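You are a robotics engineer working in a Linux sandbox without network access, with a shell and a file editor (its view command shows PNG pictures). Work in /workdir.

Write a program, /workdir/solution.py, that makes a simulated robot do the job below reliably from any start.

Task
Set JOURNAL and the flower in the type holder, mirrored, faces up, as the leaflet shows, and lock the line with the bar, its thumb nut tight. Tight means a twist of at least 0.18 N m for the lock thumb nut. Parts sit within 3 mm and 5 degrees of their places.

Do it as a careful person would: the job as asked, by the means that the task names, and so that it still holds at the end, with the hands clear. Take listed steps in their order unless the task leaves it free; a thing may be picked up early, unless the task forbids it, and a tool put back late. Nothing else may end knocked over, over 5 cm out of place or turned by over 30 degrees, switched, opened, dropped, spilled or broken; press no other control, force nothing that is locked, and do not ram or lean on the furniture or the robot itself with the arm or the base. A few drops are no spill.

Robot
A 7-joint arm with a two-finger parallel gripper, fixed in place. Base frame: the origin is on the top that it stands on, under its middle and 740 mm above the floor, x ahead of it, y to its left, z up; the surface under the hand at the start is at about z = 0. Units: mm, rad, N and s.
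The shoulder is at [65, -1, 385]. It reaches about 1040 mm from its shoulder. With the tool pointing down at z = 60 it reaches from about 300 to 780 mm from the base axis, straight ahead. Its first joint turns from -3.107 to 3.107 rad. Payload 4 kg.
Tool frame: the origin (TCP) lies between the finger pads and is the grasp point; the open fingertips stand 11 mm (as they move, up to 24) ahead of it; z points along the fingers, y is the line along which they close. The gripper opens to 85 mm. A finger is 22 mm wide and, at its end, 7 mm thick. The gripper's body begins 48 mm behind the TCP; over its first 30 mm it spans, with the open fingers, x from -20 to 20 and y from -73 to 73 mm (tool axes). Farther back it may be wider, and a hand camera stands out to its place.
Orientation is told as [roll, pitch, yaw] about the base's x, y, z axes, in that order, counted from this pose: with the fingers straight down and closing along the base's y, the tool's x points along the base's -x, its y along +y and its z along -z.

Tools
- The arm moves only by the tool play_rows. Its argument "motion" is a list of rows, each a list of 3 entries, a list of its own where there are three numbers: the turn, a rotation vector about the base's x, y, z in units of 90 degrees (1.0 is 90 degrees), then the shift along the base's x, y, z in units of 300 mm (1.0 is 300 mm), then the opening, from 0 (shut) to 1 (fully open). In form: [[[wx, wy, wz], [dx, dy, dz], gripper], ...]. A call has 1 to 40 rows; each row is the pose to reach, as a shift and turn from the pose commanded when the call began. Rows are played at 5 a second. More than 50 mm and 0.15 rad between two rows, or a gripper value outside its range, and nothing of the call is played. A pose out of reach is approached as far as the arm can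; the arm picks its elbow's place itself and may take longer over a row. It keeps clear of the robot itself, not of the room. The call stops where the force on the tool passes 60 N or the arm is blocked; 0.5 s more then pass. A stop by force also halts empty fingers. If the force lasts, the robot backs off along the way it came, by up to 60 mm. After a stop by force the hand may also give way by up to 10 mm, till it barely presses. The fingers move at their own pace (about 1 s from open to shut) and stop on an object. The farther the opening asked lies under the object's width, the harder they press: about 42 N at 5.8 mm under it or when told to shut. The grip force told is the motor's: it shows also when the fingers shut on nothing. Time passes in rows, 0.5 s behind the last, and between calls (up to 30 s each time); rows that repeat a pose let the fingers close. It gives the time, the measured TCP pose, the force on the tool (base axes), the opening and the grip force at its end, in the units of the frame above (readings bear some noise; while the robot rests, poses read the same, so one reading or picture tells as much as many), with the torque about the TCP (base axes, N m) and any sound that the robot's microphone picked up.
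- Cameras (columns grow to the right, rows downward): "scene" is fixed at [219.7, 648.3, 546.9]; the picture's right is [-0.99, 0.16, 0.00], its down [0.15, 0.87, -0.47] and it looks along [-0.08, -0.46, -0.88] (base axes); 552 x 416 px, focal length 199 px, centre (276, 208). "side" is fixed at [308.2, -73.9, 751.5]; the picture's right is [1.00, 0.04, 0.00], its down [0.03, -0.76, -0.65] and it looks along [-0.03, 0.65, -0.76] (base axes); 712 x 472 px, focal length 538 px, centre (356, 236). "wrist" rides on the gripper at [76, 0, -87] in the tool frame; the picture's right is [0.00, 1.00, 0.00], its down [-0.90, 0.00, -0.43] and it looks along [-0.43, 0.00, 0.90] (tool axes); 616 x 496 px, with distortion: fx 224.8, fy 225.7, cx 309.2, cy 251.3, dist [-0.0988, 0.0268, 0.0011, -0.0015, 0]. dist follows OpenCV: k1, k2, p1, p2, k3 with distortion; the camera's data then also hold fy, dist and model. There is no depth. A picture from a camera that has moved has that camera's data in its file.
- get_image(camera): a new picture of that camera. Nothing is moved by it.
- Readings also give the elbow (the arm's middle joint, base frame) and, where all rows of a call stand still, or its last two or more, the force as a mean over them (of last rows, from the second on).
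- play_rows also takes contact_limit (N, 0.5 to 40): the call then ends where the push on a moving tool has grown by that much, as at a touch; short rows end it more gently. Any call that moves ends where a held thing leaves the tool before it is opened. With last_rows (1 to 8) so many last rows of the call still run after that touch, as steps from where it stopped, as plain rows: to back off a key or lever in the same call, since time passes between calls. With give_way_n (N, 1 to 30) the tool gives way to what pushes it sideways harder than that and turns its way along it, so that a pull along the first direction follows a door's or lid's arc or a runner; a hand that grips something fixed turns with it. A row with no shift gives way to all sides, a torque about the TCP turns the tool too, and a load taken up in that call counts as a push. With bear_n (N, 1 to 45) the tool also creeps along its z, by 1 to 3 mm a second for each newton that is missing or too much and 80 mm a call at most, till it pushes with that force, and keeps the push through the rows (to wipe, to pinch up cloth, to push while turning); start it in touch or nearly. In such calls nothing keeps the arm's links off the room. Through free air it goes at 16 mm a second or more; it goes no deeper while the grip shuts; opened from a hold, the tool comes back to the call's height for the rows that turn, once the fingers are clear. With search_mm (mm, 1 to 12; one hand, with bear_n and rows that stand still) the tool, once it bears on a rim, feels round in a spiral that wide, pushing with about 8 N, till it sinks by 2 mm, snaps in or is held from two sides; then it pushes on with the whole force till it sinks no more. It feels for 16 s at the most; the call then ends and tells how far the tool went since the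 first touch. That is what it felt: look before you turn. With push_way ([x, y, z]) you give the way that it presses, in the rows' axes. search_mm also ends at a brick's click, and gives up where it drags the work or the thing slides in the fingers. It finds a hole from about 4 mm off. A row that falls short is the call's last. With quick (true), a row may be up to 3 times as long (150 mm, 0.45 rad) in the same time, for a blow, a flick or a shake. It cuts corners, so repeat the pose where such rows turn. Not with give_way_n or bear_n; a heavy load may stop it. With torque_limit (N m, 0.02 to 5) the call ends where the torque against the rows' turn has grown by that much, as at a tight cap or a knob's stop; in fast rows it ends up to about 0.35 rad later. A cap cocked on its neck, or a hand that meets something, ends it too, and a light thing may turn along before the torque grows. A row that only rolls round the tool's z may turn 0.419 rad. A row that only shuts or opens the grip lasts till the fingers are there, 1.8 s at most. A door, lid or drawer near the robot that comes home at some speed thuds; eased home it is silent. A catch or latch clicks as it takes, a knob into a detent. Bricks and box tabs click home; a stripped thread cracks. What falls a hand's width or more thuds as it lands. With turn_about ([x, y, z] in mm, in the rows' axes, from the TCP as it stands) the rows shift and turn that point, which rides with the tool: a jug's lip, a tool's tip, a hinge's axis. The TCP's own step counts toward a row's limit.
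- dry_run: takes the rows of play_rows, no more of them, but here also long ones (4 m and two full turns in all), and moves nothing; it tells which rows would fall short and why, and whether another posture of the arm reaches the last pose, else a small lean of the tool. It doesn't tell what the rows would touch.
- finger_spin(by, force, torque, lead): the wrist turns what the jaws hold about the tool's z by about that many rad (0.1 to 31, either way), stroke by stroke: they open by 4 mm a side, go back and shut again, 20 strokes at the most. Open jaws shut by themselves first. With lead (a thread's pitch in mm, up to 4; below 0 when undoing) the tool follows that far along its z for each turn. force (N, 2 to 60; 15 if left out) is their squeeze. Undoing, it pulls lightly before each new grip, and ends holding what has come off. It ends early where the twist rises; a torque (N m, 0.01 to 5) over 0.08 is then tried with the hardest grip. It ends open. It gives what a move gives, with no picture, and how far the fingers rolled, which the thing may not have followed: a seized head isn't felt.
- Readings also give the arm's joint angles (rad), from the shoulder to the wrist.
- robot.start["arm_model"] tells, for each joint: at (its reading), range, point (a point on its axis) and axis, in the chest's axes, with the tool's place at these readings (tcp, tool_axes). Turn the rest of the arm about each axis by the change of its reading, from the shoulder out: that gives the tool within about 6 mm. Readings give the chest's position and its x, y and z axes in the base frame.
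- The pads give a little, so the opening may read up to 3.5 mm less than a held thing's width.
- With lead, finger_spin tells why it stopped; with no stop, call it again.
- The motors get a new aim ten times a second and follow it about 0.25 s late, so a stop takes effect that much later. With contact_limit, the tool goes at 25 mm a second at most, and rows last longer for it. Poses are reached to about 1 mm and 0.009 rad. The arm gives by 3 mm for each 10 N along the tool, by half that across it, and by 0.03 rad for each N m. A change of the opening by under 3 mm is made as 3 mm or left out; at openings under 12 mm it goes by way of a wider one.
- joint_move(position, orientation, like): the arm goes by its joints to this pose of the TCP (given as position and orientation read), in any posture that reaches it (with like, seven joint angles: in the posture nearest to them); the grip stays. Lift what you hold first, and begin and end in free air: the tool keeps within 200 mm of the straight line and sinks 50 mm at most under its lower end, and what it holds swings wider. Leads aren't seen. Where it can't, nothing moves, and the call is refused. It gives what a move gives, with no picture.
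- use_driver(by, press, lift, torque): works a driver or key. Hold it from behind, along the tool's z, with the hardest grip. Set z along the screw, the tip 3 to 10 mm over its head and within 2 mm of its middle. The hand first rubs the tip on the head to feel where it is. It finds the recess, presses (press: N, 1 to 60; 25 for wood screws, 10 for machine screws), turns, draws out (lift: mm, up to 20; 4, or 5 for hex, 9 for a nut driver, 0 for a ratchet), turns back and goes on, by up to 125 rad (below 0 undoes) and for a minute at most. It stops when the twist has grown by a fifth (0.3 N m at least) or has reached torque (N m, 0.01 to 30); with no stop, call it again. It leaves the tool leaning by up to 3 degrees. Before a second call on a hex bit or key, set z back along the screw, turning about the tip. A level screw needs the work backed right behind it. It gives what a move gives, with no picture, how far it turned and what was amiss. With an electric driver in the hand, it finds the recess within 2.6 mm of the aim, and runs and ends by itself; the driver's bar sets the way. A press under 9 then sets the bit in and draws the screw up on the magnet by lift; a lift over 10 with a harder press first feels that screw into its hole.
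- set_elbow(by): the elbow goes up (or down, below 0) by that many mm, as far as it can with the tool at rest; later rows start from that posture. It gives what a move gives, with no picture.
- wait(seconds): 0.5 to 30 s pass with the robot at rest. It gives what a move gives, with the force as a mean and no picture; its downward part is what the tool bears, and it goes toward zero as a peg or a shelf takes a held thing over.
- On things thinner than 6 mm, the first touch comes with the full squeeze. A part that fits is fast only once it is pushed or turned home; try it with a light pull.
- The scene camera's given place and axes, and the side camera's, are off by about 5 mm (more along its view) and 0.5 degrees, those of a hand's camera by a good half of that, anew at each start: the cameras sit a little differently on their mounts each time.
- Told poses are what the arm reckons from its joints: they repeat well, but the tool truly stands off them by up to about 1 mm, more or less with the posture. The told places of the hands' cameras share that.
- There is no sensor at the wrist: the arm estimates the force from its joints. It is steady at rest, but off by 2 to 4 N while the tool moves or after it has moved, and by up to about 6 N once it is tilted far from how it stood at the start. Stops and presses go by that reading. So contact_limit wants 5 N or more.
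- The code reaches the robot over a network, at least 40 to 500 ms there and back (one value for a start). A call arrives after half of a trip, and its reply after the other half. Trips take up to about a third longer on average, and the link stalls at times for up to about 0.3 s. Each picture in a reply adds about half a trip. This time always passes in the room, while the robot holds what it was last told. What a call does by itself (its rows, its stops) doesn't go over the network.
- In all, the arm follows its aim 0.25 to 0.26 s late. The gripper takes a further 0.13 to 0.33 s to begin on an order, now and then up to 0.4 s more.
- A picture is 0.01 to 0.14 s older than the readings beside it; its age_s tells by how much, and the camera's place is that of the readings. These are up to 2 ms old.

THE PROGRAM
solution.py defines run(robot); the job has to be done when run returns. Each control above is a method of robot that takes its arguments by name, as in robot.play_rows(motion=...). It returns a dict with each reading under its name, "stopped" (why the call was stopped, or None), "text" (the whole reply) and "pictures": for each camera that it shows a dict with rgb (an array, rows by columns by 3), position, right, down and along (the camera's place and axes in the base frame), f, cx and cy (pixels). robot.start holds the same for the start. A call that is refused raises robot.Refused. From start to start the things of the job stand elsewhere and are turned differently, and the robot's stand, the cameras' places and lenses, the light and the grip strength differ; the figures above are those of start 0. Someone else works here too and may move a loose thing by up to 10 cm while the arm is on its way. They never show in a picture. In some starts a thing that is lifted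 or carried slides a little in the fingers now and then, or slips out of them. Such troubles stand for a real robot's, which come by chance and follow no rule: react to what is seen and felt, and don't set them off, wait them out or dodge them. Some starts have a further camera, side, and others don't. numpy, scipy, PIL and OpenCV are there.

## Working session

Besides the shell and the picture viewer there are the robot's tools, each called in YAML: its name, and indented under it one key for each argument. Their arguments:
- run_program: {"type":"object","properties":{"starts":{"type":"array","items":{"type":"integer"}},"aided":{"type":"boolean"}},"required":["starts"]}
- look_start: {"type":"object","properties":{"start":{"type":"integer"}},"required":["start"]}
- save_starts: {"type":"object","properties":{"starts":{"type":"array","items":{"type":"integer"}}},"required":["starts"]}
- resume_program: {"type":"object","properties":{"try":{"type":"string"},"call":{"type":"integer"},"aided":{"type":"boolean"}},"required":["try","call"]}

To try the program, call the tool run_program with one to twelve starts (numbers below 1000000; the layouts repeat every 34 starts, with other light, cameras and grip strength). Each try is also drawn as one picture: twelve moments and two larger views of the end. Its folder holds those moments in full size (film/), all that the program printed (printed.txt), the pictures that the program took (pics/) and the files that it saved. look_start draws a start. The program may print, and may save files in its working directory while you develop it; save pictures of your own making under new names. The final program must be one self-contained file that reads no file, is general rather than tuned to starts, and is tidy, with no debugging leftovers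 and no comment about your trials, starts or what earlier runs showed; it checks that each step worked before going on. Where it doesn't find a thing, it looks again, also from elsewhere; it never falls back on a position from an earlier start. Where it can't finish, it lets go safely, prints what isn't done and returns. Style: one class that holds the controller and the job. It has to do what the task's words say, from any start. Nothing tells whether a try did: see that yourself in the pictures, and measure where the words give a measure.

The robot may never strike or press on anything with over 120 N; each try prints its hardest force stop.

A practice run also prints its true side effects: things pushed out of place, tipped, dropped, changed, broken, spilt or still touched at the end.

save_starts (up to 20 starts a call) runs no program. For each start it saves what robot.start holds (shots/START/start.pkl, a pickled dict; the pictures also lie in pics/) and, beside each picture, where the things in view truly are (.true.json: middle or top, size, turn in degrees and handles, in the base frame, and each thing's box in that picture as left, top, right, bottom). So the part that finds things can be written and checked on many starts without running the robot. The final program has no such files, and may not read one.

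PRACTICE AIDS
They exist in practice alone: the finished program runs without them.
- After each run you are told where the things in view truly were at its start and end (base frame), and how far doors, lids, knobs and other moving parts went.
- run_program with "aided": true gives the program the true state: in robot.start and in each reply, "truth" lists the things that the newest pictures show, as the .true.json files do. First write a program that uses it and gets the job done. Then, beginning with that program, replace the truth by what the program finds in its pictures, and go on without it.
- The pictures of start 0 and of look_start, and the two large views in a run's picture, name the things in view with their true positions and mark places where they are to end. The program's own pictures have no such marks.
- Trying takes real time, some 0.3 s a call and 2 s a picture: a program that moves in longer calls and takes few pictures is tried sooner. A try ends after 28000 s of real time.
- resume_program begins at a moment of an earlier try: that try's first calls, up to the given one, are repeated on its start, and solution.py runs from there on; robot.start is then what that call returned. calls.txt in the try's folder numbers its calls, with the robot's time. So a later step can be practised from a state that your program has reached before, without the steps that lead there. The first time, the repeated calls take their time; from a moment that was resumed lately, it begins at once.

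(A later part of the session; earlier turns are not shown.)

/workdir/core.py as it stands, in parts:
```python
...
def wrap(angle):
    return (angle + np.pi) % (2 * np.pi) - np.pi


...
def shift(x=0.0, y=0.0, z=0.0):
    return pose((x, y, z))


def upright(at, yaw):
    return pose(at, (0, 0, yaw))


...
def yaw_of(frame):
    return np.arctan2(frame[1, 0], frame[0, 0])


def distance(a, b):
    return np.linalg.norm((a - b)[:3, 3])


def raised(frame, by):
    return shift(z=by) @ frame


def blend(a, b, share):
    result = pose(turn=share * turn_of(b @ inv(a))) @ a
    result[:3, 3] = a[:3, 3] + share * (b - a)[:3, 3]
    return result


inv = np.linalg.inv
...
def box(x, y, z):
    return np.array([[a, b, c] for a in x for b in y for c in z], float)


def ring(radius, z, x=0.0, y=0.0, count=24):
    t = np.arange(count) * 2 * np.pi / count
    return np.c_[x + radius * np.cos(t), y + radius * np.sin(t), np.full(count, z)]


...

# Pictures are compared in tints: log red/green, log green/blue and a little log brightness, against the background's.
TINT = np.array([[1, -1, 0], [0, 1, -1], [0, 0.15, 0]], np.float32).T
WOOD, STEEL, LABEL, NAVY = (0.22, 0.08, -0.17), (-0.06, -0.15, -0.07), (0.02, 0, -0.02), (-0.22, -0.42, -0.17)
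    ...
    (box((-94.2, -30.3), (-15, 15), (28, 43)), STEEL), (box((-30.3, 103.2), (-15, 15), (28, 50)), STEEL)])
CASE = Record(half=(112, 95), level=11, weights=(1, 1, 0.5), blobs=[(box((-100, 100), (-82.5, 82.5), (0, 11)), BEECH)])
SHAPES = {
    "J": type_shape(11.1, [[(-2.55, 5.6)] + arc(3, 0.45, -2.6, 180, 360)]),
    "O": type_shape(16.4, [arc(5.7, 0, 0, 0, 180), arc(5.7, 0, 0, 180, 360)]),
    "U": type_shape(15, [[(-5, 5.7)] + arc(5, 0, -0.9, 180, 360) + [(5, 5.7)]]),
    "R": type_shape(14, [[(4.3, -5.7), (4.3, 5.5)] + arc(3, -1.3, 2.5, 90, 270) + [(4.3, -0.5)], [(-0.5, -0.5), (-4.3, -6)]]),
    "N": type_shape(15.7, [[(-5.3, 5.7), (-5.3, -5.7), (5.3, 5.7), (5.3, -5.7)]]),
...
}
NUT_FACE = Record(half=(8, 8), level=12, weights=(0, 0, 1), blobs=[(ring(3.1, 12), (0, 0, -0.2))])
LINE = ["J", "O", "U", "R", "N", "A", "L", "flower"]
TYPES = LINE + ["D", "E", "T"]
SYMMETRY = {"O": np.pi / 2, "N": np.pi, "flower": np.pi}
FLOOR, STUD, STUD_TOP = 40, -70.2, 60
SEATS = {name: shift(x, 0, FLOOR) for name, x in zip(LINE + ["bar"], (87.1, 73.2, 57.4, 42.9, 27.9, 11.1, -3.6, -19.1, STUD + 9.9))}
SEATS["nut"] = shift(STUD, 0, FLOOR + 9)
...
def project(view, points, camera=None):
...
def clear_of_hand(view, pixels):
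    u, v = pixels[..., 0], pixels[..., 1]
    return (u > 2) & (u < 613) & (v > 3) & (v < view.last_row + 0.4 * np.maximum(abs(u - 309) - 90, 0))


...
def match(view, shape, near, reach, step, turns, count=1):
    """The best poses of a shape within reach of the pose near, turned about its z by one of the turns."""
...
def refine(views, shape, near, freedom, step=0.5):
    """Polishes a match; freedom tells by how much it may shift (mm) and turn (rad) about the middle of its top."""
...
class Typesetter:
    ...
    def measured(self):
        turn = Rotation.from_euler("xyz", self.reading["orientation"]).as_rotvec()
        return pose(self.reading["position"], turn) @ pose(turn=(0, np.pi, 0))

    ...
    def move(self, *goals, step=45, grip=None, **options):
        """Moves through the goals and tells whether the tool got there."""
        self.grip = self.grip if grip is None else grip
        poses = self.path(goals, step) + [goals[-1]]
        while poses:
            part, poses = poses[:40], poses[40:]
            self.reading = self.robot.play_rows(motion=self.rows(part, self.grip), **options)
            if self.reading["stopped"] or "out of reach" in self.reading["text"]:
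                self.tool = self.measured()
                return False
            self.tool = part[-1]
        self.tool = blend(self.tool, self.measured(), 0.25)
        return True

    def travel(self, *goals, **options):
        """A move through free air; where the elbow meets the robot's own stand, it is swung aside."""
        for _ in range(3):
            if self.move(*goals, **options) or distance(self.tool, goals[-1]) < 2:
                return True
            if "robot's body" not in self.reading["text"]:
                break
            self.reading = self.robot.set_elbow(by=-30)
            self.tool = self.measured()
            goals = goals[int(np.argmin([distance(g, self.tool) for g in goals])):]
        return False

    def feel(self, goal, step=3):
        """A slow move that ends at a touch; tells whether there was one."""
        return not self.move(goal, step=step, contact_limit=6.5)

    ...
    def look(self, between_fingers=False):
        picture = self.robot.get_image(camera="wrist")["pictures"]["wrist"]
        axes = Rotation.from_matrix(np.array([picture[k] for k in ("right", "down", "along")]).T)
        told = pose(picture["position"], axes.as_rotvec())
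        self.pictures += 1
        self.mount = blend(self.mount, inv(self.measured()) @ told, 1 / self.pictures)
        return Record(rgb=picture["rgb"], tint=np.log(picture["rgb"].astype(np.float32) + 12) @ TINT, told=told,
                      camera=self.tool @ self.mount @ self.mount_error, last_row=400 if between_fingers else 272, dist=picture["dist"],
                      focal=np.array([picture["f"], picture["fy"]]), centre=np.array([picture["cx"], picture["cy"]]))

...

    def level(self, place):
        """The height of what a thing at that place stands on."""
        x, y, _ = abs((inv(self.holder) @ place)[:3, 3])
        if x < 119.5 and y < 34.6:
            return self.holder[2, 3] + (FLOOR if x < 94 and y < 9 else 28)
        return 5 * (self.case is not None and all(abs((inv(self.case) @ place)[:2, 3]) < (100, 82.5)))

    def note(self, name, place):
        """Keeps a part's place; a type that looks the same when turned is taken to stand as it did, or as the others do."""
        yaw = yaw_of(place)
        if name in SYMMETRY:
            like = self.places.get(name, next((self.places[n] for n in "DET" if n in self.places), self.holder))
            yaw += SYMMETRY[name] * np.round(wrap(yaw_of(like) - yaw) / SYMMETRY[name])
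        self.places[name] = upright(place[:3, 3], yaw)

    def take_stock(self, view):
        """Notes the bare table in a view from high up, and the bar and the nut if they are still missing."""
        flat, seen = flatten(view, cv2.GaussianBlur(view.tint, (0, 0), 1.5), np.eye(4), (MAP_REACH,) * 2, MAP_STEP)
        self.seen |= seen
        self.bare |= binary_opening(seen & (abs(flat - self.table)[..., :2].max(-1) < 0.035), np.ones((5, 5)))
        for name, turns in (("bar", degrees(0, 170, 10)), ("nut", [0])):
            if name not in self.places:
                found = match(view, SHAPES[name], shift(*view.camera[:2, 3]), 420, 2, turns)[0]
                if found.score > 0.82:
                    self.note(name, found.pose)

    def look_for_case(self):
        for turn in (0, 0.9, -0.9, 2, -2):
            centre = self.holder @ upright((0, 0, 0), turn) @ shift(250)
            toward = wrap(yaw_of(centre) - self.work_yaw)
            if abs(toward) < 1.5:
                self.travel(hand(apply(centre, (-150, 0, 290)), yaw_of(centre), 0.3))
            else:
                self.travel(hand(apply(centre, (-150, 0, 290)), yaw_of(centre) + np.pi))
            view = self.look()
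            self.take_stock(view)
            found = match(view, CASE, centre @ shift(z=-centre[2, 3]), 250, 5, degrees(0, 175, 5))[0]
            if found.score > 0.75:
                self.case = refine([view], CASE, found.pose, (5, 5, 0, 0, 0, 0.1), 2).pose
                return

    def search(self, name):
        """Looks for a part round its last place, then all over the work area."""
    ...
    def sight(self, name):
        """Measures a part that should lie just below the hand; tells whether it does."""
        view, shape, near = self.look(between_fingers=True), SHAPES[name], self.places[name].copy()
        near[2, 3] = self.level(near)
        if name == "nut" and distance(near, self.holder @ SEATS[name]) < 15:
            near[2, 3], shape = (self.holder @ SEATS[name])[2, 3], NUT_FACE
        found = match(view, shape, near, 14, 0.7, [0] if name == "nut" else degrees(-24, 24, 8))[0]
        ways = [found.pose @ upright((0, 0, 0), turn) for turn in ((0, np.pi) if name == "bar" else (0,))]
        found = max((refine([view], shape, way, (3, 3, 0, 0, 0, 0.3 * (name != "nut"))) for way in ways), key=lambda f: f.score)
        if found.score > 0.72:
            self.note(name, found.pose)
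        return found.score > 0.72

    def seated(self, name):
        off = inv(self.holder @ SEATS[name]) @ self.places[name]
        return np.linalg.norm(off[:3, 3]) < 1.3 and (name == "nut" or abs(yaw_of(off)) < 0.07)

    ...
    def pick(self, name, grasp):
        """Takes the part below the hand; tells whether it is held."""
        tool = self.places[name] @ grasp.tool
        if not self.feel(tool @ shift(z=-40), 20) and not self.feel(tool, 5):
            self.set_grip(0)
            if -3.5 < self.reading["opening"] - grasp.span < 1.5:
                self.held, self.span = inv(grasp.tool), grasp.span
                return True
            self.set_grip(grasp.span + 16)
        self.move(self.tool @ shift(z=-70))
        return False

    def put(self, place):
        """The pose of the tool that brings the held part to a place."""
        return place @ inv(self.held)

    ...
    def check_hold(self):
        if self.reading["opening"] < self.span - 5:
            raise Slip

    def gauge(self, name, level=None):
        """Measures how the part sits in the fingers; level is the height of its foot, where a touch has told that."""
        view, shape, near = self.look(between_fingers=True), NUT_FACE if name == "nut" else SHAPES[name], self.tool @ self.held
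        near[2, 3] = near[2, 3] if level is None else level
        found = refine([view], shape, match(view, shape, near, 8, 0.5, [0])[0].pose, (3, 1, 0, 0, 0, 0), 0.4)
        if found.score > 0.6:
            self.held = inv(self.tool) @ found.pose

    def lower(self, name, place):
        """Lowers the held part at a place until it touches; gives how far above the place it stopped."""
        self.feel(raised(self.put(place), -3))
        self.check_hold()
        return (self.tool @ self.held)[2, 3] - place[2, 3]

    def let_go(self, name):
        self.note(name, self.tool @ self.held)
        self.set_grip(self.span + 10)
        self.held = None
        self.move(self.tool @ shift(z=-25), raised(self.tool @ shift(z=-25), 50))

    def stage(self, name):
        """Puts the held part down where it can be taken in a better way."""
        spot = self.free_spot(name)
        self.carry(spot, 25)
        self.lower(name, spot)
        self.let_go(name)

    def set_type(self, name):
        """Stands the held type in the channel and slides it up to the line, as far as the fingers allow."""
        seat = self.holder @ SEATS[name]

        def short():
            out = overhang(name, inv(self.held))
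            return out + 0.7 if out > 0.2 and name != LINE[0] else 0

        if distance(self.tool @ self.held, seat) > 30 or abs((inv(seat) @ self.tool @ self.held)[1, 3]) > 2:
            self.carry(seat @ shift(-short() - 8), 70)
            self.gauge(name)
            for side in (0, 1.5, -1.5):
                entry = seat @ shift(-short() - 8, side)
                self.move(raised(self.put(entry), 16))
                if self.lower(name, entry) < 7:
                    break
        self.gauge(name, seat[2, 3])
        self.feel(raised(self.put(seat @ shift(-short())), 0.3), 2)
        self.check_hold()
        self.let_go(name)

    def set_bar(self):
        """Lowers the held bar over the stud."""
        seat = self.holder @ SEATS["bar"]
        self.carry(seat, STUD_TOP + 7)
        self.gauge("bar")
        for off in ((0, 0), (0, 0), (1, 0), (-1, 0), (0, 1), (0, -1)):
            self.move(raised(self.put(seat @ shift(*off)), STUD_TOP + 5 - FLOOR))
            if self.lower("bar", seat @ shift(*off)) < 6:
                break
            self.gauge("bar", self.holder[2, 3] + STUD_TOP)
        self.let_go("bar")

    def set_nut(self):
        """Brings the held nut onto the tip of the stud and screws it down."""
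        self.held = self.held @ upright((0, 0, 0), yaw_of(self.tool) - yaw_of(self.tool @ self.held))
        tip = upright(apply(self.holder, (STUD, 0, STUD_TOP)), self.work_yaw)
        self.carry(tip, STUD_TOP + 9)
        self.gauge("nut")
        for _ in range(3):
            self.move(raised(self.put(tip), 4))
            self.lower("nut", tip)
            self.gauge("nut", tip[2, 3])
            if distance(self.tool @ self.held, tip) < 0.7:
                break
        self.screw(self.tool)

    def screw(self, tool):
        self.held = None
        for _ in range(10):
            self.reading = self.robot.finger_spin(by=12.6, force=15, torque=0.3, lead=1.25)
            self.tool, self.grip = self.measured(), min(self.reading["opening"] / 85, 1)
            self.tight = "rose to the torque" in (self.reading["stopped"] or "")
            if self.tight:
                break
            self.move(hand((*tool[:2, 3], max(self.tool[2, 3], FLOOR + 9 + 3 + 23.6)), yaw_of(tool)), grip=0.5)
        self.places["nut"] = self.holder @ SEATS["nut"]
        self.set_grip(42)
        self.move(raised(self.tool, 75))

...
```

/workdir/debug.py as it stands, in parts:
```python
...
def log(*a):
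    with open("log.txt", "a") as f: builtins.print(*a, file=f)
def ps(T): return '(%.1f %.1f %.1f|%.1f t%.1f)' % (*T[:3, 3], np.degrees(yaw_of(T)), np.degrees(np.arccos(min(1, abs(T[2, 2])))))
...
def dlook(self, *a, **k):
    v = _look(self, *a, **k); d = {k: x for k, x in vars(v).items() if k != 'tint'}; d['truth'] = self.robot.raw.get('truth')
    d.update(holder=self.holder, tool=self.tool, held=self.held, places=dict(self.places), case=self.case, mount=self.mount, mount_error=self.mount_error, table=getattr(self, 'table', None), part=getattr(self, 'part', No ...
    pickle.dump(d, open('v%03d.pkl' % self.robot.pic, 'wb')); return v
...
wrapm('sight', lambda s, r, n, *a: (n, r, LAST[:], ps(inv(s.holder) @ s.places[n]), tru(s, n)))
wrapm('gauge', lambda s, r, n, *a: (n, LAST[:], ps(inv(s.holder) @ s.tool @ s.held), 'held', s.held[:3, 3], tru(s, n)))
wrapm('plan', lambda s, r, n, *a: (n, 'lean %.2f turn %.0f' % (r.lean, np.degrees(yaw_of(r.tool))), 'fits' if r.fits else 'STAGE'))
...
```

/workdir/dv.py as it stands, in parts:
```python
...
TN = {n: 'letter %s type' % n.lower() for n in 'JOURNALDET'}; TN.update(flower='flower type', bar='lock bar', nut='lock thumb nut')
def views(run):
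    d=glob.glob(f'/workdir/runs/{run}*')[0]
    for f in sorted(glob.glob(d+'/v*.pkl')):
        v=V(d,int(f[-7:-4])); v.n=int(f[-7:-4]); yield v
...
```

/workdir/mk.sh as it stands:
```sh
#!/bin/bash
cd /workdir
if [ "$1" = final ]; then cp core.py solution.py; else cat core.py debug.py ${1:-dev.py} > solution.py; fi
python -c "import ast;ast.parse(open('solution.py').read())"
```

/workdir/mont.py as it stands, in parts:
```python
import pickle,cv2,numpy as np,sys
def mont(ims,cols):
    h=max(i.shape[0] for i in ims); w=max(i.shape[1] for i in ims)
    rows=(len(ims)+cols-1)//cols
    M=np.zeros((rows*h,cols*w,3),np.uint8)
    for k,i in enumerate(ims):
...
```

```bash
cd /workdir && cat > ed.py <<'E'
import sys
class Ed:
    def __init__(s,f='core.py'): s.f=f; s.s=open(f).read()
    def rep(s,a,b,n=1):
        assert s.s.count(a)>=1,('missing',a[:80])
        assert n==0 or s.s.count(a)==n,('count',s.s.count(a),a[:80])
        s.s=s.s.replace(a,b)
    def cut(s,a,b,new):
        i=s.s.index(a); j=s.s.index(b,i+1); s.s=s.s[:i]+new+s.s[j:]
    def save(s): open(s.f,'w').write(s.s)
E
python - <<'E'
from ed import *
e=Ed()
e.rep("CASE = Record(half=(112, 95), level=11, weights=(1, 1, 0.5)","CASE = Record(half=(112, 95), level=11, weights=(1, 0, 0)")
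e.rep("if found.score > 0.75:\n                self.case","if found.score > 0.64:\n                self.case")
e.cut("NUT_FACE =","LINE = [",'')
e.rep('''SYMMETRY = {''','''# How parts look between the fingers, and in the channel, where their outlines are lost.
IN_HAND = {name: face(SHAPES[name], (0, 1, 1.5)) for name in LINE}
IN_HAND.update(bar=SHAPES["bar"], nut=Record(half=(8, 8), level=12, weights=(0, 0, 1), blobs=[(ring(3.1, 12), (0, 0, -0.2))]))
IN_HOLDER = {name: face(SHAPES[name], (0.5, 0.5, 6)) for name in LINE}
IN_HOLDER.update(bar=SHAPES["bar"], nut=Record(half=(16, 19), level=12, weights=(1, 1, 2), blobs=[
    (box((-49, 40), (-34, 34), (-21,)), WOOD), (box((-24, 40), (-15, 15), (-21, -6)), STEEL), (box((-20, 40), (-8.3, 8.3), (0,)), NAVY),
    (ring(12.25, 12), (-0.04, -0.14, 0)), (ring(3.4, 12), (-0.04, -0.14, -0.15)), (ring(2.3, 12), (-0.04, -0.14, 0))]))
SYMMETRY = {''')
e.rep('''# Pictures are compared in tints''','''def face(shape, weights):
    return Record(half=(shape.size[0] / 2 - 0.3, 8.2), level=shape.level, weights=weights, blobs=shape.blobs)


# Pictures are compared in tints''')
e.rep("(87.1, 73.2, 57.4, 42.9, 27.9, 11.1, -3.6, -19.1,","(87.1, 73.3, 57.4, 42.8, 27.7, 10.9, -3.9, -19.5,")
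e.rep('''            self.tool = part[-1]
        self.tool = blend(self.tool, self.measured(), 0.25)
        return True''','''            self.tool = part[-1]
        return True''')
e.rep('''            if self.move(*goals, **options) or distance(self.tool, goals[-1]) < 2:
                return True''','''            if self.move(*goals, **options) or distance(self.tool, goals[-1]) < 2:
                self.tool = blend(self.tool, self.measured(), 0.25)
                return True''')
e.rep("camera=self.tool @ self.mount @ self.mount_error, last_row","camera=told @ self.mount_error, tool=told @ inv(self.mount), last_row")
e.cut("    def note(self","    def take_stock",'''    def note(self, name, place):
        """Keeps a part's place; a type that looks the same when turned is taken to stand as it did, or as the others do."""
        yaw = yaw_of(place)
        if name in SYMMETRY:
            like = self.places.get(name, next((self.places[n] for n in "DET" if n in self.places), self.holder))
            yaw += SYMMETRY[name] * np.round(wrap(yaw_of(like) - yaw) / SYMMETRY[name])
        if name == "O" and self.in_channel(place):
            yaw = yaw_of(self.holder)
        self.places[name] = upright(place[:3, 3], yaw)

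''')
e.cut("    def level(self","    def note(self",'''    def in_channel(self, place):
        return all(abs((inv(self.holder) @ place)[:2, 3]) < (94, 5))

    def level(self, place):
        """The height of what a thing at that place stands on."""
        if all(abs((inv(self.holder) @ place)[:2, 3]) < (119.5, 34.6)):
            return self.holder[2, 3] + (FLOOR if self.in_channel(place) else 28)
        return 5 * (self.case is not None and all(abs((inv(self.case) @ place)[:2, 3]) < (100, 82.5)))

''')
e.rep('''        view, shape, near = self.look(between_fingers=True), SHAPES[name], self.places[name].copy()
        near[2, 3] = self.level(near)
        if name == "nut" and distance(near, self.holder @ SEATS[name]) < 15:
            near[2, 3], shape = (self.holder @ SEATS[name])[2, 3], NUT_FACE
''','''        view, near = self.look(between_fingers=True), self.places[name].copy()
        near[2, 3], shape = self.level(near), (IN_HOLDER if self.in_channel(near) else SHAPES)[name]
        if name == "nut" and self.in_channel(near):
            near = self.holder @ SEATS[name]
''')
e.rep("np.linalg.norm(off[:3, 3]) < 1.3","np.linalg.norm(off[:3, 3]) < 1.2")
e.cut("    def gauge(self","    def let_go",'''    def gauge(self, name, level=None):
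        """Measures how the part sits in the fingers; level is the height of its foot, where a touch has told that."""
        view, shape = self.look(between_fingers=True), IN_HAND[name]
        near = view.tool @ self.held
        near[2, 3] = near[2, 3] if level is None else level
        found = refine([view], shape, match(view, shape, near, 8, 0.5, [0])[0].pose, (3, 1, 0, 0, 0, 0), 0.4)
        if found.score > 0.6:
            self.held[[0, 2], 3] = (inv(view.tool) @ found.pose)[[0, 2], 3]

    def lower(self, place, beyond=3):
        """Lowers the held part at a place until it touches; gives how far above the place it stopped."""
        self.feel(raised(self.put(place), -beyond))
        self.check_hold()
        height = (self.measured() @ self.held)[2, 3] - place[2, 3]
        self.move(raised(self.put(place), height + 0.2))
        return height

''')
e.rep("self.lower(name, spot)","self.lower(spot)")
e.rep("self.lower(name, entry)","self.lower(entry)")
e.rep('self.lower("bar", seat @ shift(*off))','self.lower(seat @ shift(*off))')
e.rep('''        if distance(self.tool @ self.held, seat) > 30 or abs((inv(seat) @ self.tool @ self.held)[1, 3]) > 2:''','''        off = inv(self.holder) @ self.places[name]
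        if not self.in_channel(self.places[name]) or abs(yaw_of(off)) > 0.2 or off[0, 3] < STUD:''')
e.rep('''        self.feel(raised(self.put(seat @ shift(-short())), 0.3), 2)''','''        self.feel(raised(self.put(seat @ shift(-short())), 0.4), 2)''')
e.rep('''            self.lower("nut", tip)
            self.gauge("nut", tip[2, 3])
            if distance(self.tool @ self.held, tip) < 0.7:
                break
''','''            if self.lower(tip, 7) < -1.5:
                break
            self.gauge("nut", tip[2, 3])
''')
e.rep("max(self.tool[2, 3], FLOOR + 9 + 3 + 23.6)","self.holder[2, 3] + FLOOR + 38")
e.rep("self.held, self.span = inv(grasp.tool), grasp.span","self.held, self.span = inv(grasp.tool), grasp.span")
e.save()
e=Ed('debug.py')
e.rep("tool=self.tool, held=self.held,","cmd=self.tool, held=None if self.held is None else self.held.copy(),")
e.rep("ps(inv(s.holder) @ s.tool @ s.held)","ps(inv(s.holder) @ s.measured() @ s.held)")
e.save()
E
./mk.sh
```

```text
(no output)
```

run_program:
  starts: [0,1,2,14,28,26]
  aided: true

```text
start 0: the program ran to its end; ended at 274 s after 111 calls; force stops 0; side effects: none; picture: runs/015_start0/film.png
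truly, at the start (base frame, mm): letter j type middle [385.0, 717.0, 17.0], turned 30.0 degrees; letter o type middle [369.0, 653.0, 17.0], turned 30.0 degrees; letter u type middle [353.0, 588.0, 17.0], turned 30.0 degrees; letter r type middle [409.0, 676.0, 17.0], turned 30.0 degrees; letter n type middle [329.0, 630.0, 17.0], turned 30.0 degrees; letter a type middle [265.0, 649.0, 17.0], turned 30.0 degrees; letter l type middle [289.0, 607.0, 17.0], turned 30.0 degrees; flower type middle [393.0, 611.0, 17.0], turned 30.0 degrees; lock bar middle [142.0, 234.0, 5.0], turned 85.0 degrees; lock thumb nut middle [75.0, 278.0, 6.0], turned 124.0 degrees; leaflet middle [-15.0, 686.0, 133.0], turned 53.0 degrees; letter t type middle [313.0, 565.0, 17.0], turned 30.0 degrees; letter d type middle [305.0, 672.0, 17.0], turned 30.0 degrees; type case middle [349.0, 641.0, 6.0], turned 30.0 degrees; letter e type middle [345.0, 695.0, 17.0], turned 30.0 degrees
truly, at the end (base frame, mm): letter j type middle [160.0, 522.0, 52.0], turned 45.0 degrees; letter o type middle [150.0, 512.0, 52.0], turned 45.0 degrees; letter u type middle [323.0, 467.0, 8.0], turned 47.0 degrees; letter r type middle [409.0, 676.0, 17.0], turned 30.0 degrees; letter n type middle [329.0, 630.0, 17.0], turned 30.0 degrees; letter a type middle [265.0, 649.0, 17.0], turned 30.0 degrees; letter l type middle [289.0, 607.0, 17.0], turned 30.0 degrees; flower type middle [393.0, 611.0, 17.0], turned 30.0 degrees; lock bar middle [142.0, 234.0, 5.0], turned 85.0 degrees; lock thumb nut middle [75.0, 278.0, 6.0], turned 124.0 degrees; letter t type middle [313.0, 565.0, 17.0], turned 30.0 degrees; leaflet middle [-15.0, 686.0, 133.0], turned 53.0 degrees
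Not finished: the U was not found. Not in place: U, R, N, A, L, flower, bar, nut.

start 1: the program ran to its end; ended at 665 s after 233 calls; force stops 0; side effects: none; picture: runs/015_start1/film.png
truly, at the start (base frame, mm): letter j type middle [802.0, 202.0, 17.0], turned -30.0 degrees; letter o type middle [738.0, 184.0, 17.0], turned -30.0 degrees; letter u type middle [674.0, 166.0, 17.0], turned -30.0 degrees; letter r type middle [778.0, 160.0, 17.0], turned -30.0 degrees; letter n type middle [699.0, 207.0, 17.0], turned -30.0 degrees; letter a type middle [683.0, 272.0, 17.0], turned -30.0 degrees; letter l type middle [659.0, 230.0, 17.0], turned -30.0 degrees; flower type middle [714.0, 142.0, 17.0], turned -30.0 degrees; lock bar middle [263.0, 191.0, 5.0], turned 122.0 degrees; lock thumb nut middle [292.0, 285.0, 6.0], turned -11.0 degrees; letter t type middle [635.0, 189.0, 17.0], turned -30.0 degrees; letter d type middle [723.0, 248.0, 17.0], turned -30.0 degrees; type case middle [718.0, 195.0, 6.0], turned -30.0 degrees; leaflet middle [459.0, 457.0, 133.0], turned -7.0 degrees; letter e type middle [763.0, 225.0, 17.0], turned -30.0 degrees
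truly, at the end (base frame, mm): letter j type middle [532.0, 206.0, 52.0], turned 0.0 degrees; letter o type middle [518.0, 206.0, 52.0], turned 0.0 degrees; letter u type middle [503.0, 206.0, 52.0], turned 1.0 degrees; letter r type middle [488.0, 206.0, 52.0], turned 0.0 degrees; letter n type middle [473.0, 206.0, 52.0], turned 0.0 degrees; letter a type middle [456.0, 206.0, 52.0], turned 0.0 degrees; letter l type middle [441.0, 206.0, 52.0], turned 0.0 degrees; flower type middle [425.0, 206.0, 52.0], turned 0.0 degrees; lock bar middle [384.0, 206.0, 44.0], turned 0.0 degrees; lock thumb nut middle [375.0, 206.0, 55.0], turned -75.0 degrees; leaflet middle [459.0, 457.0, 133.0], turned -7.0 degrees; letter t type middle [635.0, 189.0, 17.0], turned -30.0 degrees; foil proof board middle [90.0, 436.0, 2.0], turned 6.0 degrees; type case middle [718.0, 195.0, 6.0], turned -30.0 degrees; letter d type middle [723.0, 248.0, 17.0], turned -30.0 degrees

start 2: the program ran to its end; ended at 562 s after 234 calls; force stops 0; side effects: none; picture: runs/015_start2/film.png
truly, at the start (base frame, mm): letter j type middle [767.0, 202.0, 17.0], turned -15.0 degrees; letter o type middle [710.0, 168.0, 17.0], turned -15.0 degrees; letter u type middle [653.0, 133.0, 17.0], turned -15.0 degrees; letter r type middle [755.0, 156.0, 17.0], turned -15.0 degrees; letter n type middle [666.0, 180.0, 17.0], turned -15.0 degrees; letter a type middle [634.0, 238.0, 17.0], turned -15.0 degrees; letter l type middle [621.0, 192.0, 17.0], turned -15.0 degrees; flower type middle [698.0, 122.0, 17.0], turned -15.0 degrees; lock bar middle [225.0, 294.0, 5.0], turned -67.0 degrees; lock thumb nut middle [253.0, 37.0, 6.0], turned 86.0 degrees; leaflet middle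 [499.0, 485.0, 133.0], turned 10.0 degrees; letter t type middle [609.0, 145.0, 17.0], turned -15.0 degrees; letter d type middle [678.0, 226.0, 17.0], turned -15.0 degrees; type case middle [688.0, 174.0, 6.0], turned -15.0 degrees; letter e type middle [723.0, 214.0, 17.0], turned -15.0 degrees
truly, at the end (base frame, mm): letter j type middle [482.0, 257.0, 52.0], turned 0.0 degrees; letter o type middle [468.0, 257.0, 52.0], turned 0.0 degrees; letter u type middle [453.0, 257.0, 52.0], turned 0.0 degrees; letter r type middle [438.0, 256.0, 52.0], turned -1.0 degrees; letter n type middle [423.0, 257.0, 52.0], turned 0.0 degrees; letter a type middle [406.0, 256.0, 52.0], turned 0.0 degrees; letter l type middle [391.0, 256.0, 52.0], turned 0.0 degrees; flower type middle [375.0, 257.0, 52.0], turned 0.0 degrees; lock bar middle [335.0, 256.0, 44.0], turned 0.0 degrees; lock thumb nut middle [325.0, 256.0, 55.0], turned 53.0 degrees; leaflet middle [499.0, 485.0, 133.0], turned 10.0 degrees; letter t type middle [609.0, 145.0, 17.0], turned -15.0 degrees; foil proof board middle [40.0, 486.0, 2.0], turned 6.0 degrees; letter d type middle [678.0, 226.0, 17.0], turned -15.0 degrees; type case middle [688.0, 174.0, 6.0], turned -15.0 degrees

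start 14: the program ran to its end; ended at 692 s after 222 calls; force stops 0; side effects: none; picture: runs/015_start14/film.png
truly, at the start (base frame, mm): letter j type middle [417.0, -104.0, 17.0], turned -126.0 degrees; letter o type middle [406.0, -38.0, 17.0], turned -126.0 degrees; letter u type middle [394.0, 27.0, 17.0], turned -126.0 degrees; letter r type middle [378.0, -75.0, 17.0], turned -126.0 degrees; letter n type middle [433.0, -1.0, 17.0], turned -126.0 degrees; letter a type middle [499.0, 8.0, 17.0], turned -126.0 degrees; letter l type middle [460.0, 36.0, 17.0], turned -126.0 degrees; flower type middle [367.0, -10.0, 17.0], turned -126.0 degrees; lock bar middle [580.0, 442.0, 5.0], turned 62.0 degrees; lock thumb nut middle [504.0, 255.0, 6.0], turned -47.0 degrees; letter t type middle [421.0, 64.0, 17.0], turned -126.0 degrees; type case middle [419.0, -20.0, 6.0], turned -126.0 degrees; letter d type middle [471.0, -30.0, 17.0], turned -126.0 degrees; letter e type middle [444.0, -67.0, 17.0], turned -126.0 degrees
truly, at the end (base frame, mm): letter j type middle [512.0, 150.0, 52.0], turned -135.0 degrees; letter o type middle [521.0, 160.0, 52.0], turned -135.0 degrees; letter u type middle [532.0, 171.0, 52.0], turned -135.0 degrees; letter r type middle [543.0, 181.0, 52.0], turned -135.0 degrees; letter n type middle [553.0, 192.0, 52.0], turned -135.0 degrees; letter a type middle [565.0, 204.0, 52.0], turned -135.0 degrees; letter l type middle [575.0, 214.0, 52.0], turned -135.0 degrees; flower type middle [587.0, 226.0, 52.0], turned -135.0 degrees; lock bar middle [616.0, 255.0, 44.0], turned -135.0 degrees; lock thumb nut middle [623.0, 261.0, 55.0], turned -27.0 degrees; letter t type middle [421.0, 64.0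, 17.0], turned -126.0 degrees; leaflet middle [821.0, -5.0, 133.0], turned -128.0 degrees; letter d type middle [471.0, -30.0, 17.0], turned -126.0 degrees; type case middle [419.0, -20.0, 6.0], turned -126.0 degrees; letter e type middle [444.0, -67.0, 17.0], turned -126.0 degrees; foil proof board middle [987.0, 300.0, 2.0], turned -129.0 degrees

start 28: the program ran to its end; ended at 236 s after 93 calls; force stops 0; side effects: none; picture: runs/015_start28/film.png
truly, at the start (base frame, mm): letter j type middle [765.0, 368.0, 17.0], turned -1.0 degrees; letter o type middle [718.0, 321.0, 17.0], turned -1.0 degrees; letter u type middle [671.0, 274.0, 17.0], turned -1.0 degrees; letter r type middle [764.0, 320.0, 17.0], turned -1.0 degrees; letter n type middle [672.0, 322.0, 17.0], turned -1.0 degrees; letter a type middle [627.0, 370.0, 17.0], turned -1.0 degrees; letter l type middle [626.0, 322.0, 17.0], turned -1.0 degrees; flower type middle [717.0, 273.0, 17.0], turned -1.0 degrees; lock bar middle [446.0, 381.0, 5.0], turned -39.0 degrees; lock thumb nut middle [160.0, 99.0, 6.0], turned -90.0 degrees; letter t type middle [625.0, 275.0, 17.0], turned -1.0 degrees; letter d type middle [673.0, 370.0, 17.0], turned -1.0 degrees; type case middle [695.0, 321.0, 6.0], turned -1.0 degrees; letter e type middle [719.0, 369.0, 17.0], turned -1.0 degrees; leaflet middle [433.0, 553.0, 133.0], turned -5.0 degrees
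truly, at the end (base frame, mm): letter j type middle [532.0, 256.0, 52.0], turned 0.0 degrees; letter o type middle [703.0, 323.0, 14.0], turned -2.0 degrees; letter u type middle [671.0, 274.0, 17.0], turned -1.0 degrees; letter r type middle [764.0, 320.0, 17.0], turned -1.0 degrees; letter n type middle [672.0, 322.0, 17.0], turned -1.0 degrees; letter a type middle [627.0, 370.0, 17.0], turned -1.0 degrees; letter l type middle [626.0, 322.0, 17.0], turned -1.0 degrees; flower type middle [717.0, 273.0, 17.0], turned -1.0 degrees; lock bar middle [446.0, 381.0, 5.0], turned -39.0 degrees; lock thumb nut middle [160.0, 99.0, 6.0], turned -90.0 degrees; letter t type middle [625.0, 274.0, 17.0], turned -1.0 degrees; leaflet middle [433.0, 553.0, 133.0], turned -5.0 degrees
Not finished: the O was not found. Not in place: O, U, R, N, A, L, flower, bar, nut.

start 26: the program ran to its end; ended at 648 s after 243 calls; force stops 0; side effects: none; picture: runs/015_start26/film.png
truly, at the start (base frame, mm): letter j type middle [813.0, 176.0, 17.0], turned 2.0 degrees; letter o type middle [768.0, 127.0, 17.0], turned 2.0 degrees; letter u type middle [724.0, 78.0, 17.0], turned 2.0 degrees; letter r type middle [814.0, 129.0, 17.0], turned 2.0 degrees; letter n type middle [722.0, 126.0, 17.0], turned 2.0 degrees; letter a type middle [675.0, 172.0, 17.0], turned 2.0 degrees; letter l type middle [676.0, 124.0, 17.0], turned 2.0 degrees; flower type middle [770.0, 79.0, 17.0], turned 2.0 degrees; lock bar middle [286.0, 291.0, 5.0], turned 178.0 degrees; lock thumb nut middle [411.0, 300.0, 6.0], turned -71.0 degrees; leaflet middle [554.0, 448.0, 133.0], turned 4.0 degrees; letter d type middle [721.0, 174.0, 17.0], turned 2.0 degrees; letter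 t type middle [678.0, 76.0, 17.0], turned 2.0 degrees; letter e type middle [767.0, 175.0, 17.0], turned 2.0 degrees
truly, at the end (base frame, mm): letter j type middle [532.0, 156.0, 52.0], turned 0.0 degrees; letter o type middle [518.0, 156.0, 52.0], turned 0.0 degrees; letter u type middle [503.0, 156.0, 52.0], turned 0.0 degrees; letter r type middle [488.0, 156.0, 52.0], turned 0.0 degrees; letter n type middle [473.0, 156.0, 52.0], turned 0.0 degrees; letter a type middle [456.0, 156.0, 52.0], turned 0.0 degrees; letter l type middle [441.0, 156.0, 52.0], turned 0.0 degrees; flower type middle [426.0, 156.0, 52.0], turned -1.0 degrees; lock bar middle [385.0, 156.0, 44.0], turned 0.0 degrees; lock thumb nut middle [375.0, 156.0, 55.0], turned -123.0 degrees; leaflet middle [554.0, 448.0, 133.0], turned 4.0 degrees; letter t type middle [678.0, 76.0, 17.0], turned 2.0 degrees; foil proof board middle [90.0, 386.0, 2.0], turned 6.0 degrees; letter d type middle [721.0, 174.0, 17.0], turned 2.0 degrees; type case middle [745.0, 126.0, 6.0], turned 2.0 degrees
```

```bash
cd /workdir; sed -n '/===== U/,$p' runs/015_start0/log.txt | head -14 | cut -c1-330; echo; sed -n '/===== O/,$p' runs/015_start28/log.txt | head -14 | cut -c1-330;  cat > t9.py <<'E'
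from dv import *
for r,n in (('015_start0','U'),('015_start28','O')):
    ims=[]
    for v in views(r):
        if v.part==n:
            t=[t for t in v.truth if t['name']==TN[n]]
            if t and t[0]['tilt']>20: 
                if not ims: print(t)
                P=shift(*t[0]['centre']); u=project(v,P[:3,3]); d=distance(v.camera,P)
                if clear_of_hand(v,u): ims.append((d,v.n,cv2.resize(cv2.getRectSubPix(v.rgb[...,::-1].copy(),(80,80),tuple(u)),None,fx=4,fy=4,interpolation=cv2.INTER_CUBIC)))
    ims.sort(key=lambda a:a[0]); print([(int(a[0]),a[1]) for a in ims])
    cv2.imwrite(f'v/{n}.png',mont([a[2] for a in ims[:4]],4))
cv2.imwrite('v/a.png',mont([cv2.imread('v/U.png'),cv2.imread('v/O.png')],1))
E
python t9.py
```

```text
===== U
   PLAN U lean 0.00 turn 0 fits
57 93s  travel [327.6, 574.4, 116.0] e[ 0.1  0.1 -0.2] F [-0.9, 0.2, -2.0] o 32.8 0.1 j7 -0.6 
58 pic 17 sight
   SIGHT U True [0.9] (270.9 -88.9 5.0|-14.3 t0.0) TRUE (270.0 -89.1 5.0|-14.8 t0.0) tilt 0
59 96s  feel<pick [349.6, 586.7, 80.8] e[-0.1  0.2 -0.4] F [0.8, -0.1, -0.9] o 32.8 0.0 j7 -0.5 
60 99s  feel<pick [349.6, 586.5, 40.8] e[-0.1  0.  -0.4] F [-2.3, 0.0, -1.7] o 32.8 0.1 j7 -0.5 
61 101s  set_grip<pick [349.6, 586.6, 41.0] e[-0.1  0.1 -0.2] F [-2.4, 0.2, -1.3] o 16.8 41.6 j7 -0.5 
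62 104s  travel<carry [195.0, 520.2, 116.6] e[64.4 27.6 10.4] F [0.9, -0.8, -0.2] o 0.0 34.0 j7 -0.6 ['stopped in row 9: the held thing left the tool; the commanded pose is now the measured one']
63 105s  travel<search [195.1, 520.2, 150.0] e[0.1 0.  0. ] F [0.2, 0.1, 0.2] o 0.0 33.5 j7 -0.6 
64 106s  travel<look_for_case [170.0, 531.1, 290.7] e[ 0.3 -0.3  0.7] F [-0.4, 0.6, -1.4] o 0.0 33.9 j7 -0.7 
65 pic 18 look_for_case<search
   LOOK_FOR_CASE (305.8 -47.2 -0.0|164.9 t0.0) [0.82]
67 110s  travel<search [333.7, 610.9, 175.2] e[-0.8 -0.1  0.2] F [0.4, 0.4, -0.5] o 0.0 33.6 j7 -0.0 

===== O
   PLAN O lean 0.10 turn 0 fits
39 64s  travel [679.8, 319.5, 114.0] e[ 0.2 -0.3 -0.3] F [0.1, 0.2, -0.2] o 32.9 0.0 j7 -0.5 
40 pic 13 sight
   SIGHT O True [0.91] (272.9 64.6 5.0|-0.2 t0.0) TRUE (272.8 65.8 5.0|-1.0 t0.0) tilt 0
41 67s  feel<pick [708.1, 320.2, 82.0] e[ 0.2  0.3 -0. ] F [0.5, 1.3, 0.1] o 32.9 0.0 j7 -0.5 
42 70s  feel<pick [711.8, 320.5, 42.1] e[-0.1  0.6 -0.1] F [-0.6, 0.8, -0.1] o 32.9 0.1 j7 -0.5 
43 71s  set_grip<pick [711.9, 320.5, 42.2] e[-0.   0.6 -0. ] F [-0.4, 1.0, 0.3] o 17.2 29.7 j7 -0.5 
44 73s  travel<carry [643.5, 298.6, 118.3] e[139.2  43.3  11.1] F [0.1, -0.3, 0.7] o 0.0 23.6 j7 -0.5 ['stopped in row 6: the held thing left the tool; the commanded pose is now the measured one']
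45 74s  travel<search [643.9, 299.1, 150.5] e[0.4 0.5 0.5] F [0.4, -0.2, 0.0] o 0.0 24.2 j7 -0.5 
46 76s  travel<look_for_case [544.9, 254.4, 290.3] e[-0.3 -0.9  0.3] F [1.6, 0.3, 1.2] o 0.0 24.6 j7 -0.6 
47 pic 14 look_for_case<search
   LOOK_FOR_CASE (249.1 64.6 -0.0|-1.1 t0.0) [0.91]
49 78s  travel<search [663.2, 304.4, 174.6] e[ 0.1  0.3 -0.4] F [0.5, 0.9, -0.9] o 0.0 24.6 j7 -0.0 
[{'name': 'letter u type', 'centre': [323.0, 467.0, 8.0], 'size': [15.0, 17.0, 23.0], 'yaw': 47.0, 'tilt': 90, 'foot_top_z': [0.0, 15.0]}]
[(273, 30), (293, 20), (313, 29), (316, 22), (327, 24), (377, 28), (402, 26), (416, 18)]
[{'name': 'letter o type', 'centre': [703.0, 323.0, 14.0], 'size': [17.0, 17.0, 23.0], 'yaw': -2.0, 'tilt': 90, 'foot_top_z': [5.0, 22.0]}]
[(247, 15), (247, 16), (248, 20), (248, 25), (253, 26), (253, 21), (311, 28), (319, 23), (401, 14)]
```

View /workdir/v/a.png

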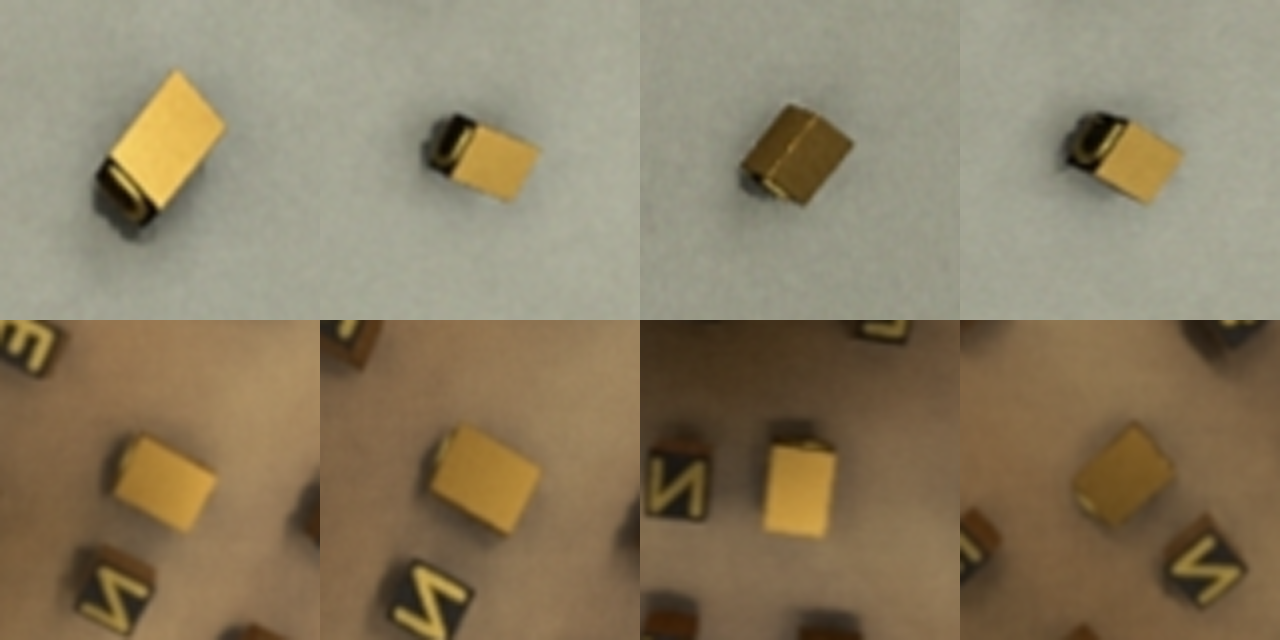

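```bash
cd /workdir && cat > summ.py <<'E'
import sys,glob,re
for d in sorted(glob.glob(f'/workdir/runs/{sys.argv[1]}*'),key=lambda d:int(d.split('start')[1].split('_')[0])):
    try: L=open(d+'/log.txt').read()
    except Exception: continue
    out=[]
    for blk in L.split('===== ')[1:]:
        n=blk.split('\n')[0]; s=n[:3]+':'
        for l in blk.split('\n'):
            if 'set_grip<pick' in l: s+='p' if float(re.search(r' o ([-\d.]+)',l)[1])>5 and 'o 3' not in l else 'x'
            if 'SEARCH' in l: s+='S'
            if 'INSPECT' in l: s+='i'
            if 'STAGE' in l and 'PLAN' not in l: s+='g'
            if 'left the tool' in l or 'FAKE' in l: s+='!'
            if 'SIGHT' in l and 'False' in l: s+='?'
            if 'blocked' in l and ' dry ' not in l: s+='B'
            if 'out of reach' in l and ' dry ' not in l: s+='R'
            if 'feel<pick' in l and 'stopped' in l: s+='c'
            if 'finger_spin' in l: s+='T' if 'rose to' in l else 't'
            m=re.search(r'GAUGE.* dev \[ *([-\d.]+) +([-\d.]+) +([-\d.]+)',l)
            if m and max(abs(float(m[1])),abs(float(m[3])))>1.6: s+='(%s,%s)'%(m[1],m[3])
            m=re.search(r'LOWER ([-\d.]+)',l)
            if m and (abs(float(m[1]))>1.8 or n=='nut'): s+='[%s]'%m[1]
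        k=len(re.findall(' dry ',blk)); out.append(s+('d%d'%k if k else ''))
    print(d.split('/')[-1],' '.join(out),'|',L.strip().split('\n')[-1][-8:], 'CRASH' if 'Traceback' in L else '')
E
python summ.py 015; grep -h GAUGE runs/015_start{1,26}/log.txt | cut -c1-130 | awk 'NR%2==1' | head -24
```

```text
015_start0 J:Sp O:p U:p! |  cpu 132 
015_start1 J:Sp O:p U:p R:p N:p A:p L:Sp flo:p bar:p nut:p[-5.1]tRtRtRT | ] cpu 89 
015_start2 J:Sp O:p U:p R:p N:xx?Sp A:p L:p flo:p[2.2] bar:p nut:p[0.3]p[-4.5]tttT | ] cpu 25 
015_start14 J:Sp O:p U:p R:p N:p A:p L:p flo:p bar:pp nut:p[-5.4]tttttT | ] cpu 16 
015_start26 J:Sp O:p U:p R:xx?Sp N:p A:Sp L:p flo:p bar:p nut:p[-4.7]tRtRtRtT | ] cpu 66 
015_start28 J:Sp O:p! |  cpu 134 
   GAUGE J [0.78] (78.4 -0.3 70.4|-0.2 t0.0) held [-11.06  -0.    36.79] TRUE (79.6 -0.3 70.0|-0.1 t0.0) tilt 0
   GAUGE O [0.8] (66.3 0.2 70.4|-0.0 t0.1) held [ 4.41 -0.   36.23] TRUE (66.6 -0.3 70.0|-0.1 t0.0) tilt 0
   GAUGE U [0.79] (48.7 0.4 69.9|-0.2 t0.1) held [ 4.05 -0.   36.23] TRUE (49.6 0.7 70.0|-0.1 t0.0) tilt 0
   GAUGE R [0.76] (33.5 0.2 70.1|0.0 t0.3) held [ 3.25 -0.   37.72] TRUE (34.6 -0.3 70.0|0.9 t0.0) tilt 0
   GAUGE N [0.75] (18.8 0.1 69.8|-0.2 t0.1) held [ 3.49 -0.   36.23] TRUE (20.6 -0.3 70.0|-0.1 t0.0) tilt 0
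   GAUGE A [0.78] (3.3 -0.3 69.6|0.0 t0.2) held [ 3.86 -0.   36.23] TRUE (3.6 -0.2 70.0|-0.1 t0.0) tilt 0
   GAUGE L [0.78] (-12.4 -0.3 69.9|-0.3 t0.2) held [ 5.54 -0.   36.23] TRUE (-12.4 -0.2 70.0|-0.1 t0.0) tilt 0
   GAUGE flower [0.71] (-26.3 0.3 70.3|-0.1 t0.0) held [ 3.49 -0.   36.23] TRUE (-26.4 0.8 70.0|-0.1 t0.0) tilt 0
   GAUGE bar [0.84] (-60.0 0.2 66.8|0.0 t0.3) held [ 0.22 -0.   28.28] TRUE (-60.4 -0.2 67.0|-0.1 t0.0) tilt 0
   GAUGE J [0.78] (78.0 0.2 70.0|0.1 t0.1) held [-11.22  -0.    36.57] TRUE (79.2 -0.3 70.0|0.2 t0.0) tilt 0
   GAUGE O [0.78] (64.9 0.4 70.3|-0.1 t0.1) held [ 2.87 -0.   36.94] TRUE (65.2 0.6 70.0|0.2 t0.0) tilt 0
   GAUGE U [0.75] (48.3 0.2 70.1|0.2 t0.2) held [ 4.01 -0.   36.23] TRUE (49.2 0.6 70.0|0.2 t0.0) tilt 0
   GAUGE R [0.7] (34.3 -0.3 69.5|-0.2 t0.3) held [ 2.27 -0.   38.38] TRUE (35.2 -0.5 70.0|0.2 t0.0) tilt 0
   GAUGE N [0.77] (19.4 0.1 70.3|-0.0 t0.0) held [ 4.05 -0.   36.23] TRUE (20.2 0.5 70.0|0.2 t0.0) tilt 0
   GAUGE A [0.81] (3.2 0.1 70.5|0.1 t0.3) held [ 3.94 -0.   36.23] TRUE (3.2 0.4 70.0|0.2 t0.0) tilt 0
   GAUGE L [0.81] (-12.5 0.1 69.9|0.3 t0.1) held [ 5.92 -0.   36.23] TRUE (-12.8 0.4 70.0|0.2 t0.0) tilt 0
   GAUGE flower [0.74] (-27.8 0.4 69.7|0.3 t0.1) held [ 2.1  -0.   36.23] TRUE (-27.8 0.3 70.0|0.2 t0.0) tilt 0
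   GAUGE bar [0.82] (-60.3 0.3 66.8|-0.1 t0.1) held [ 0.4  -0.   27.73] TRUE (-59.8 0.3 67.0|0.2 t0.0) tilt 0
```

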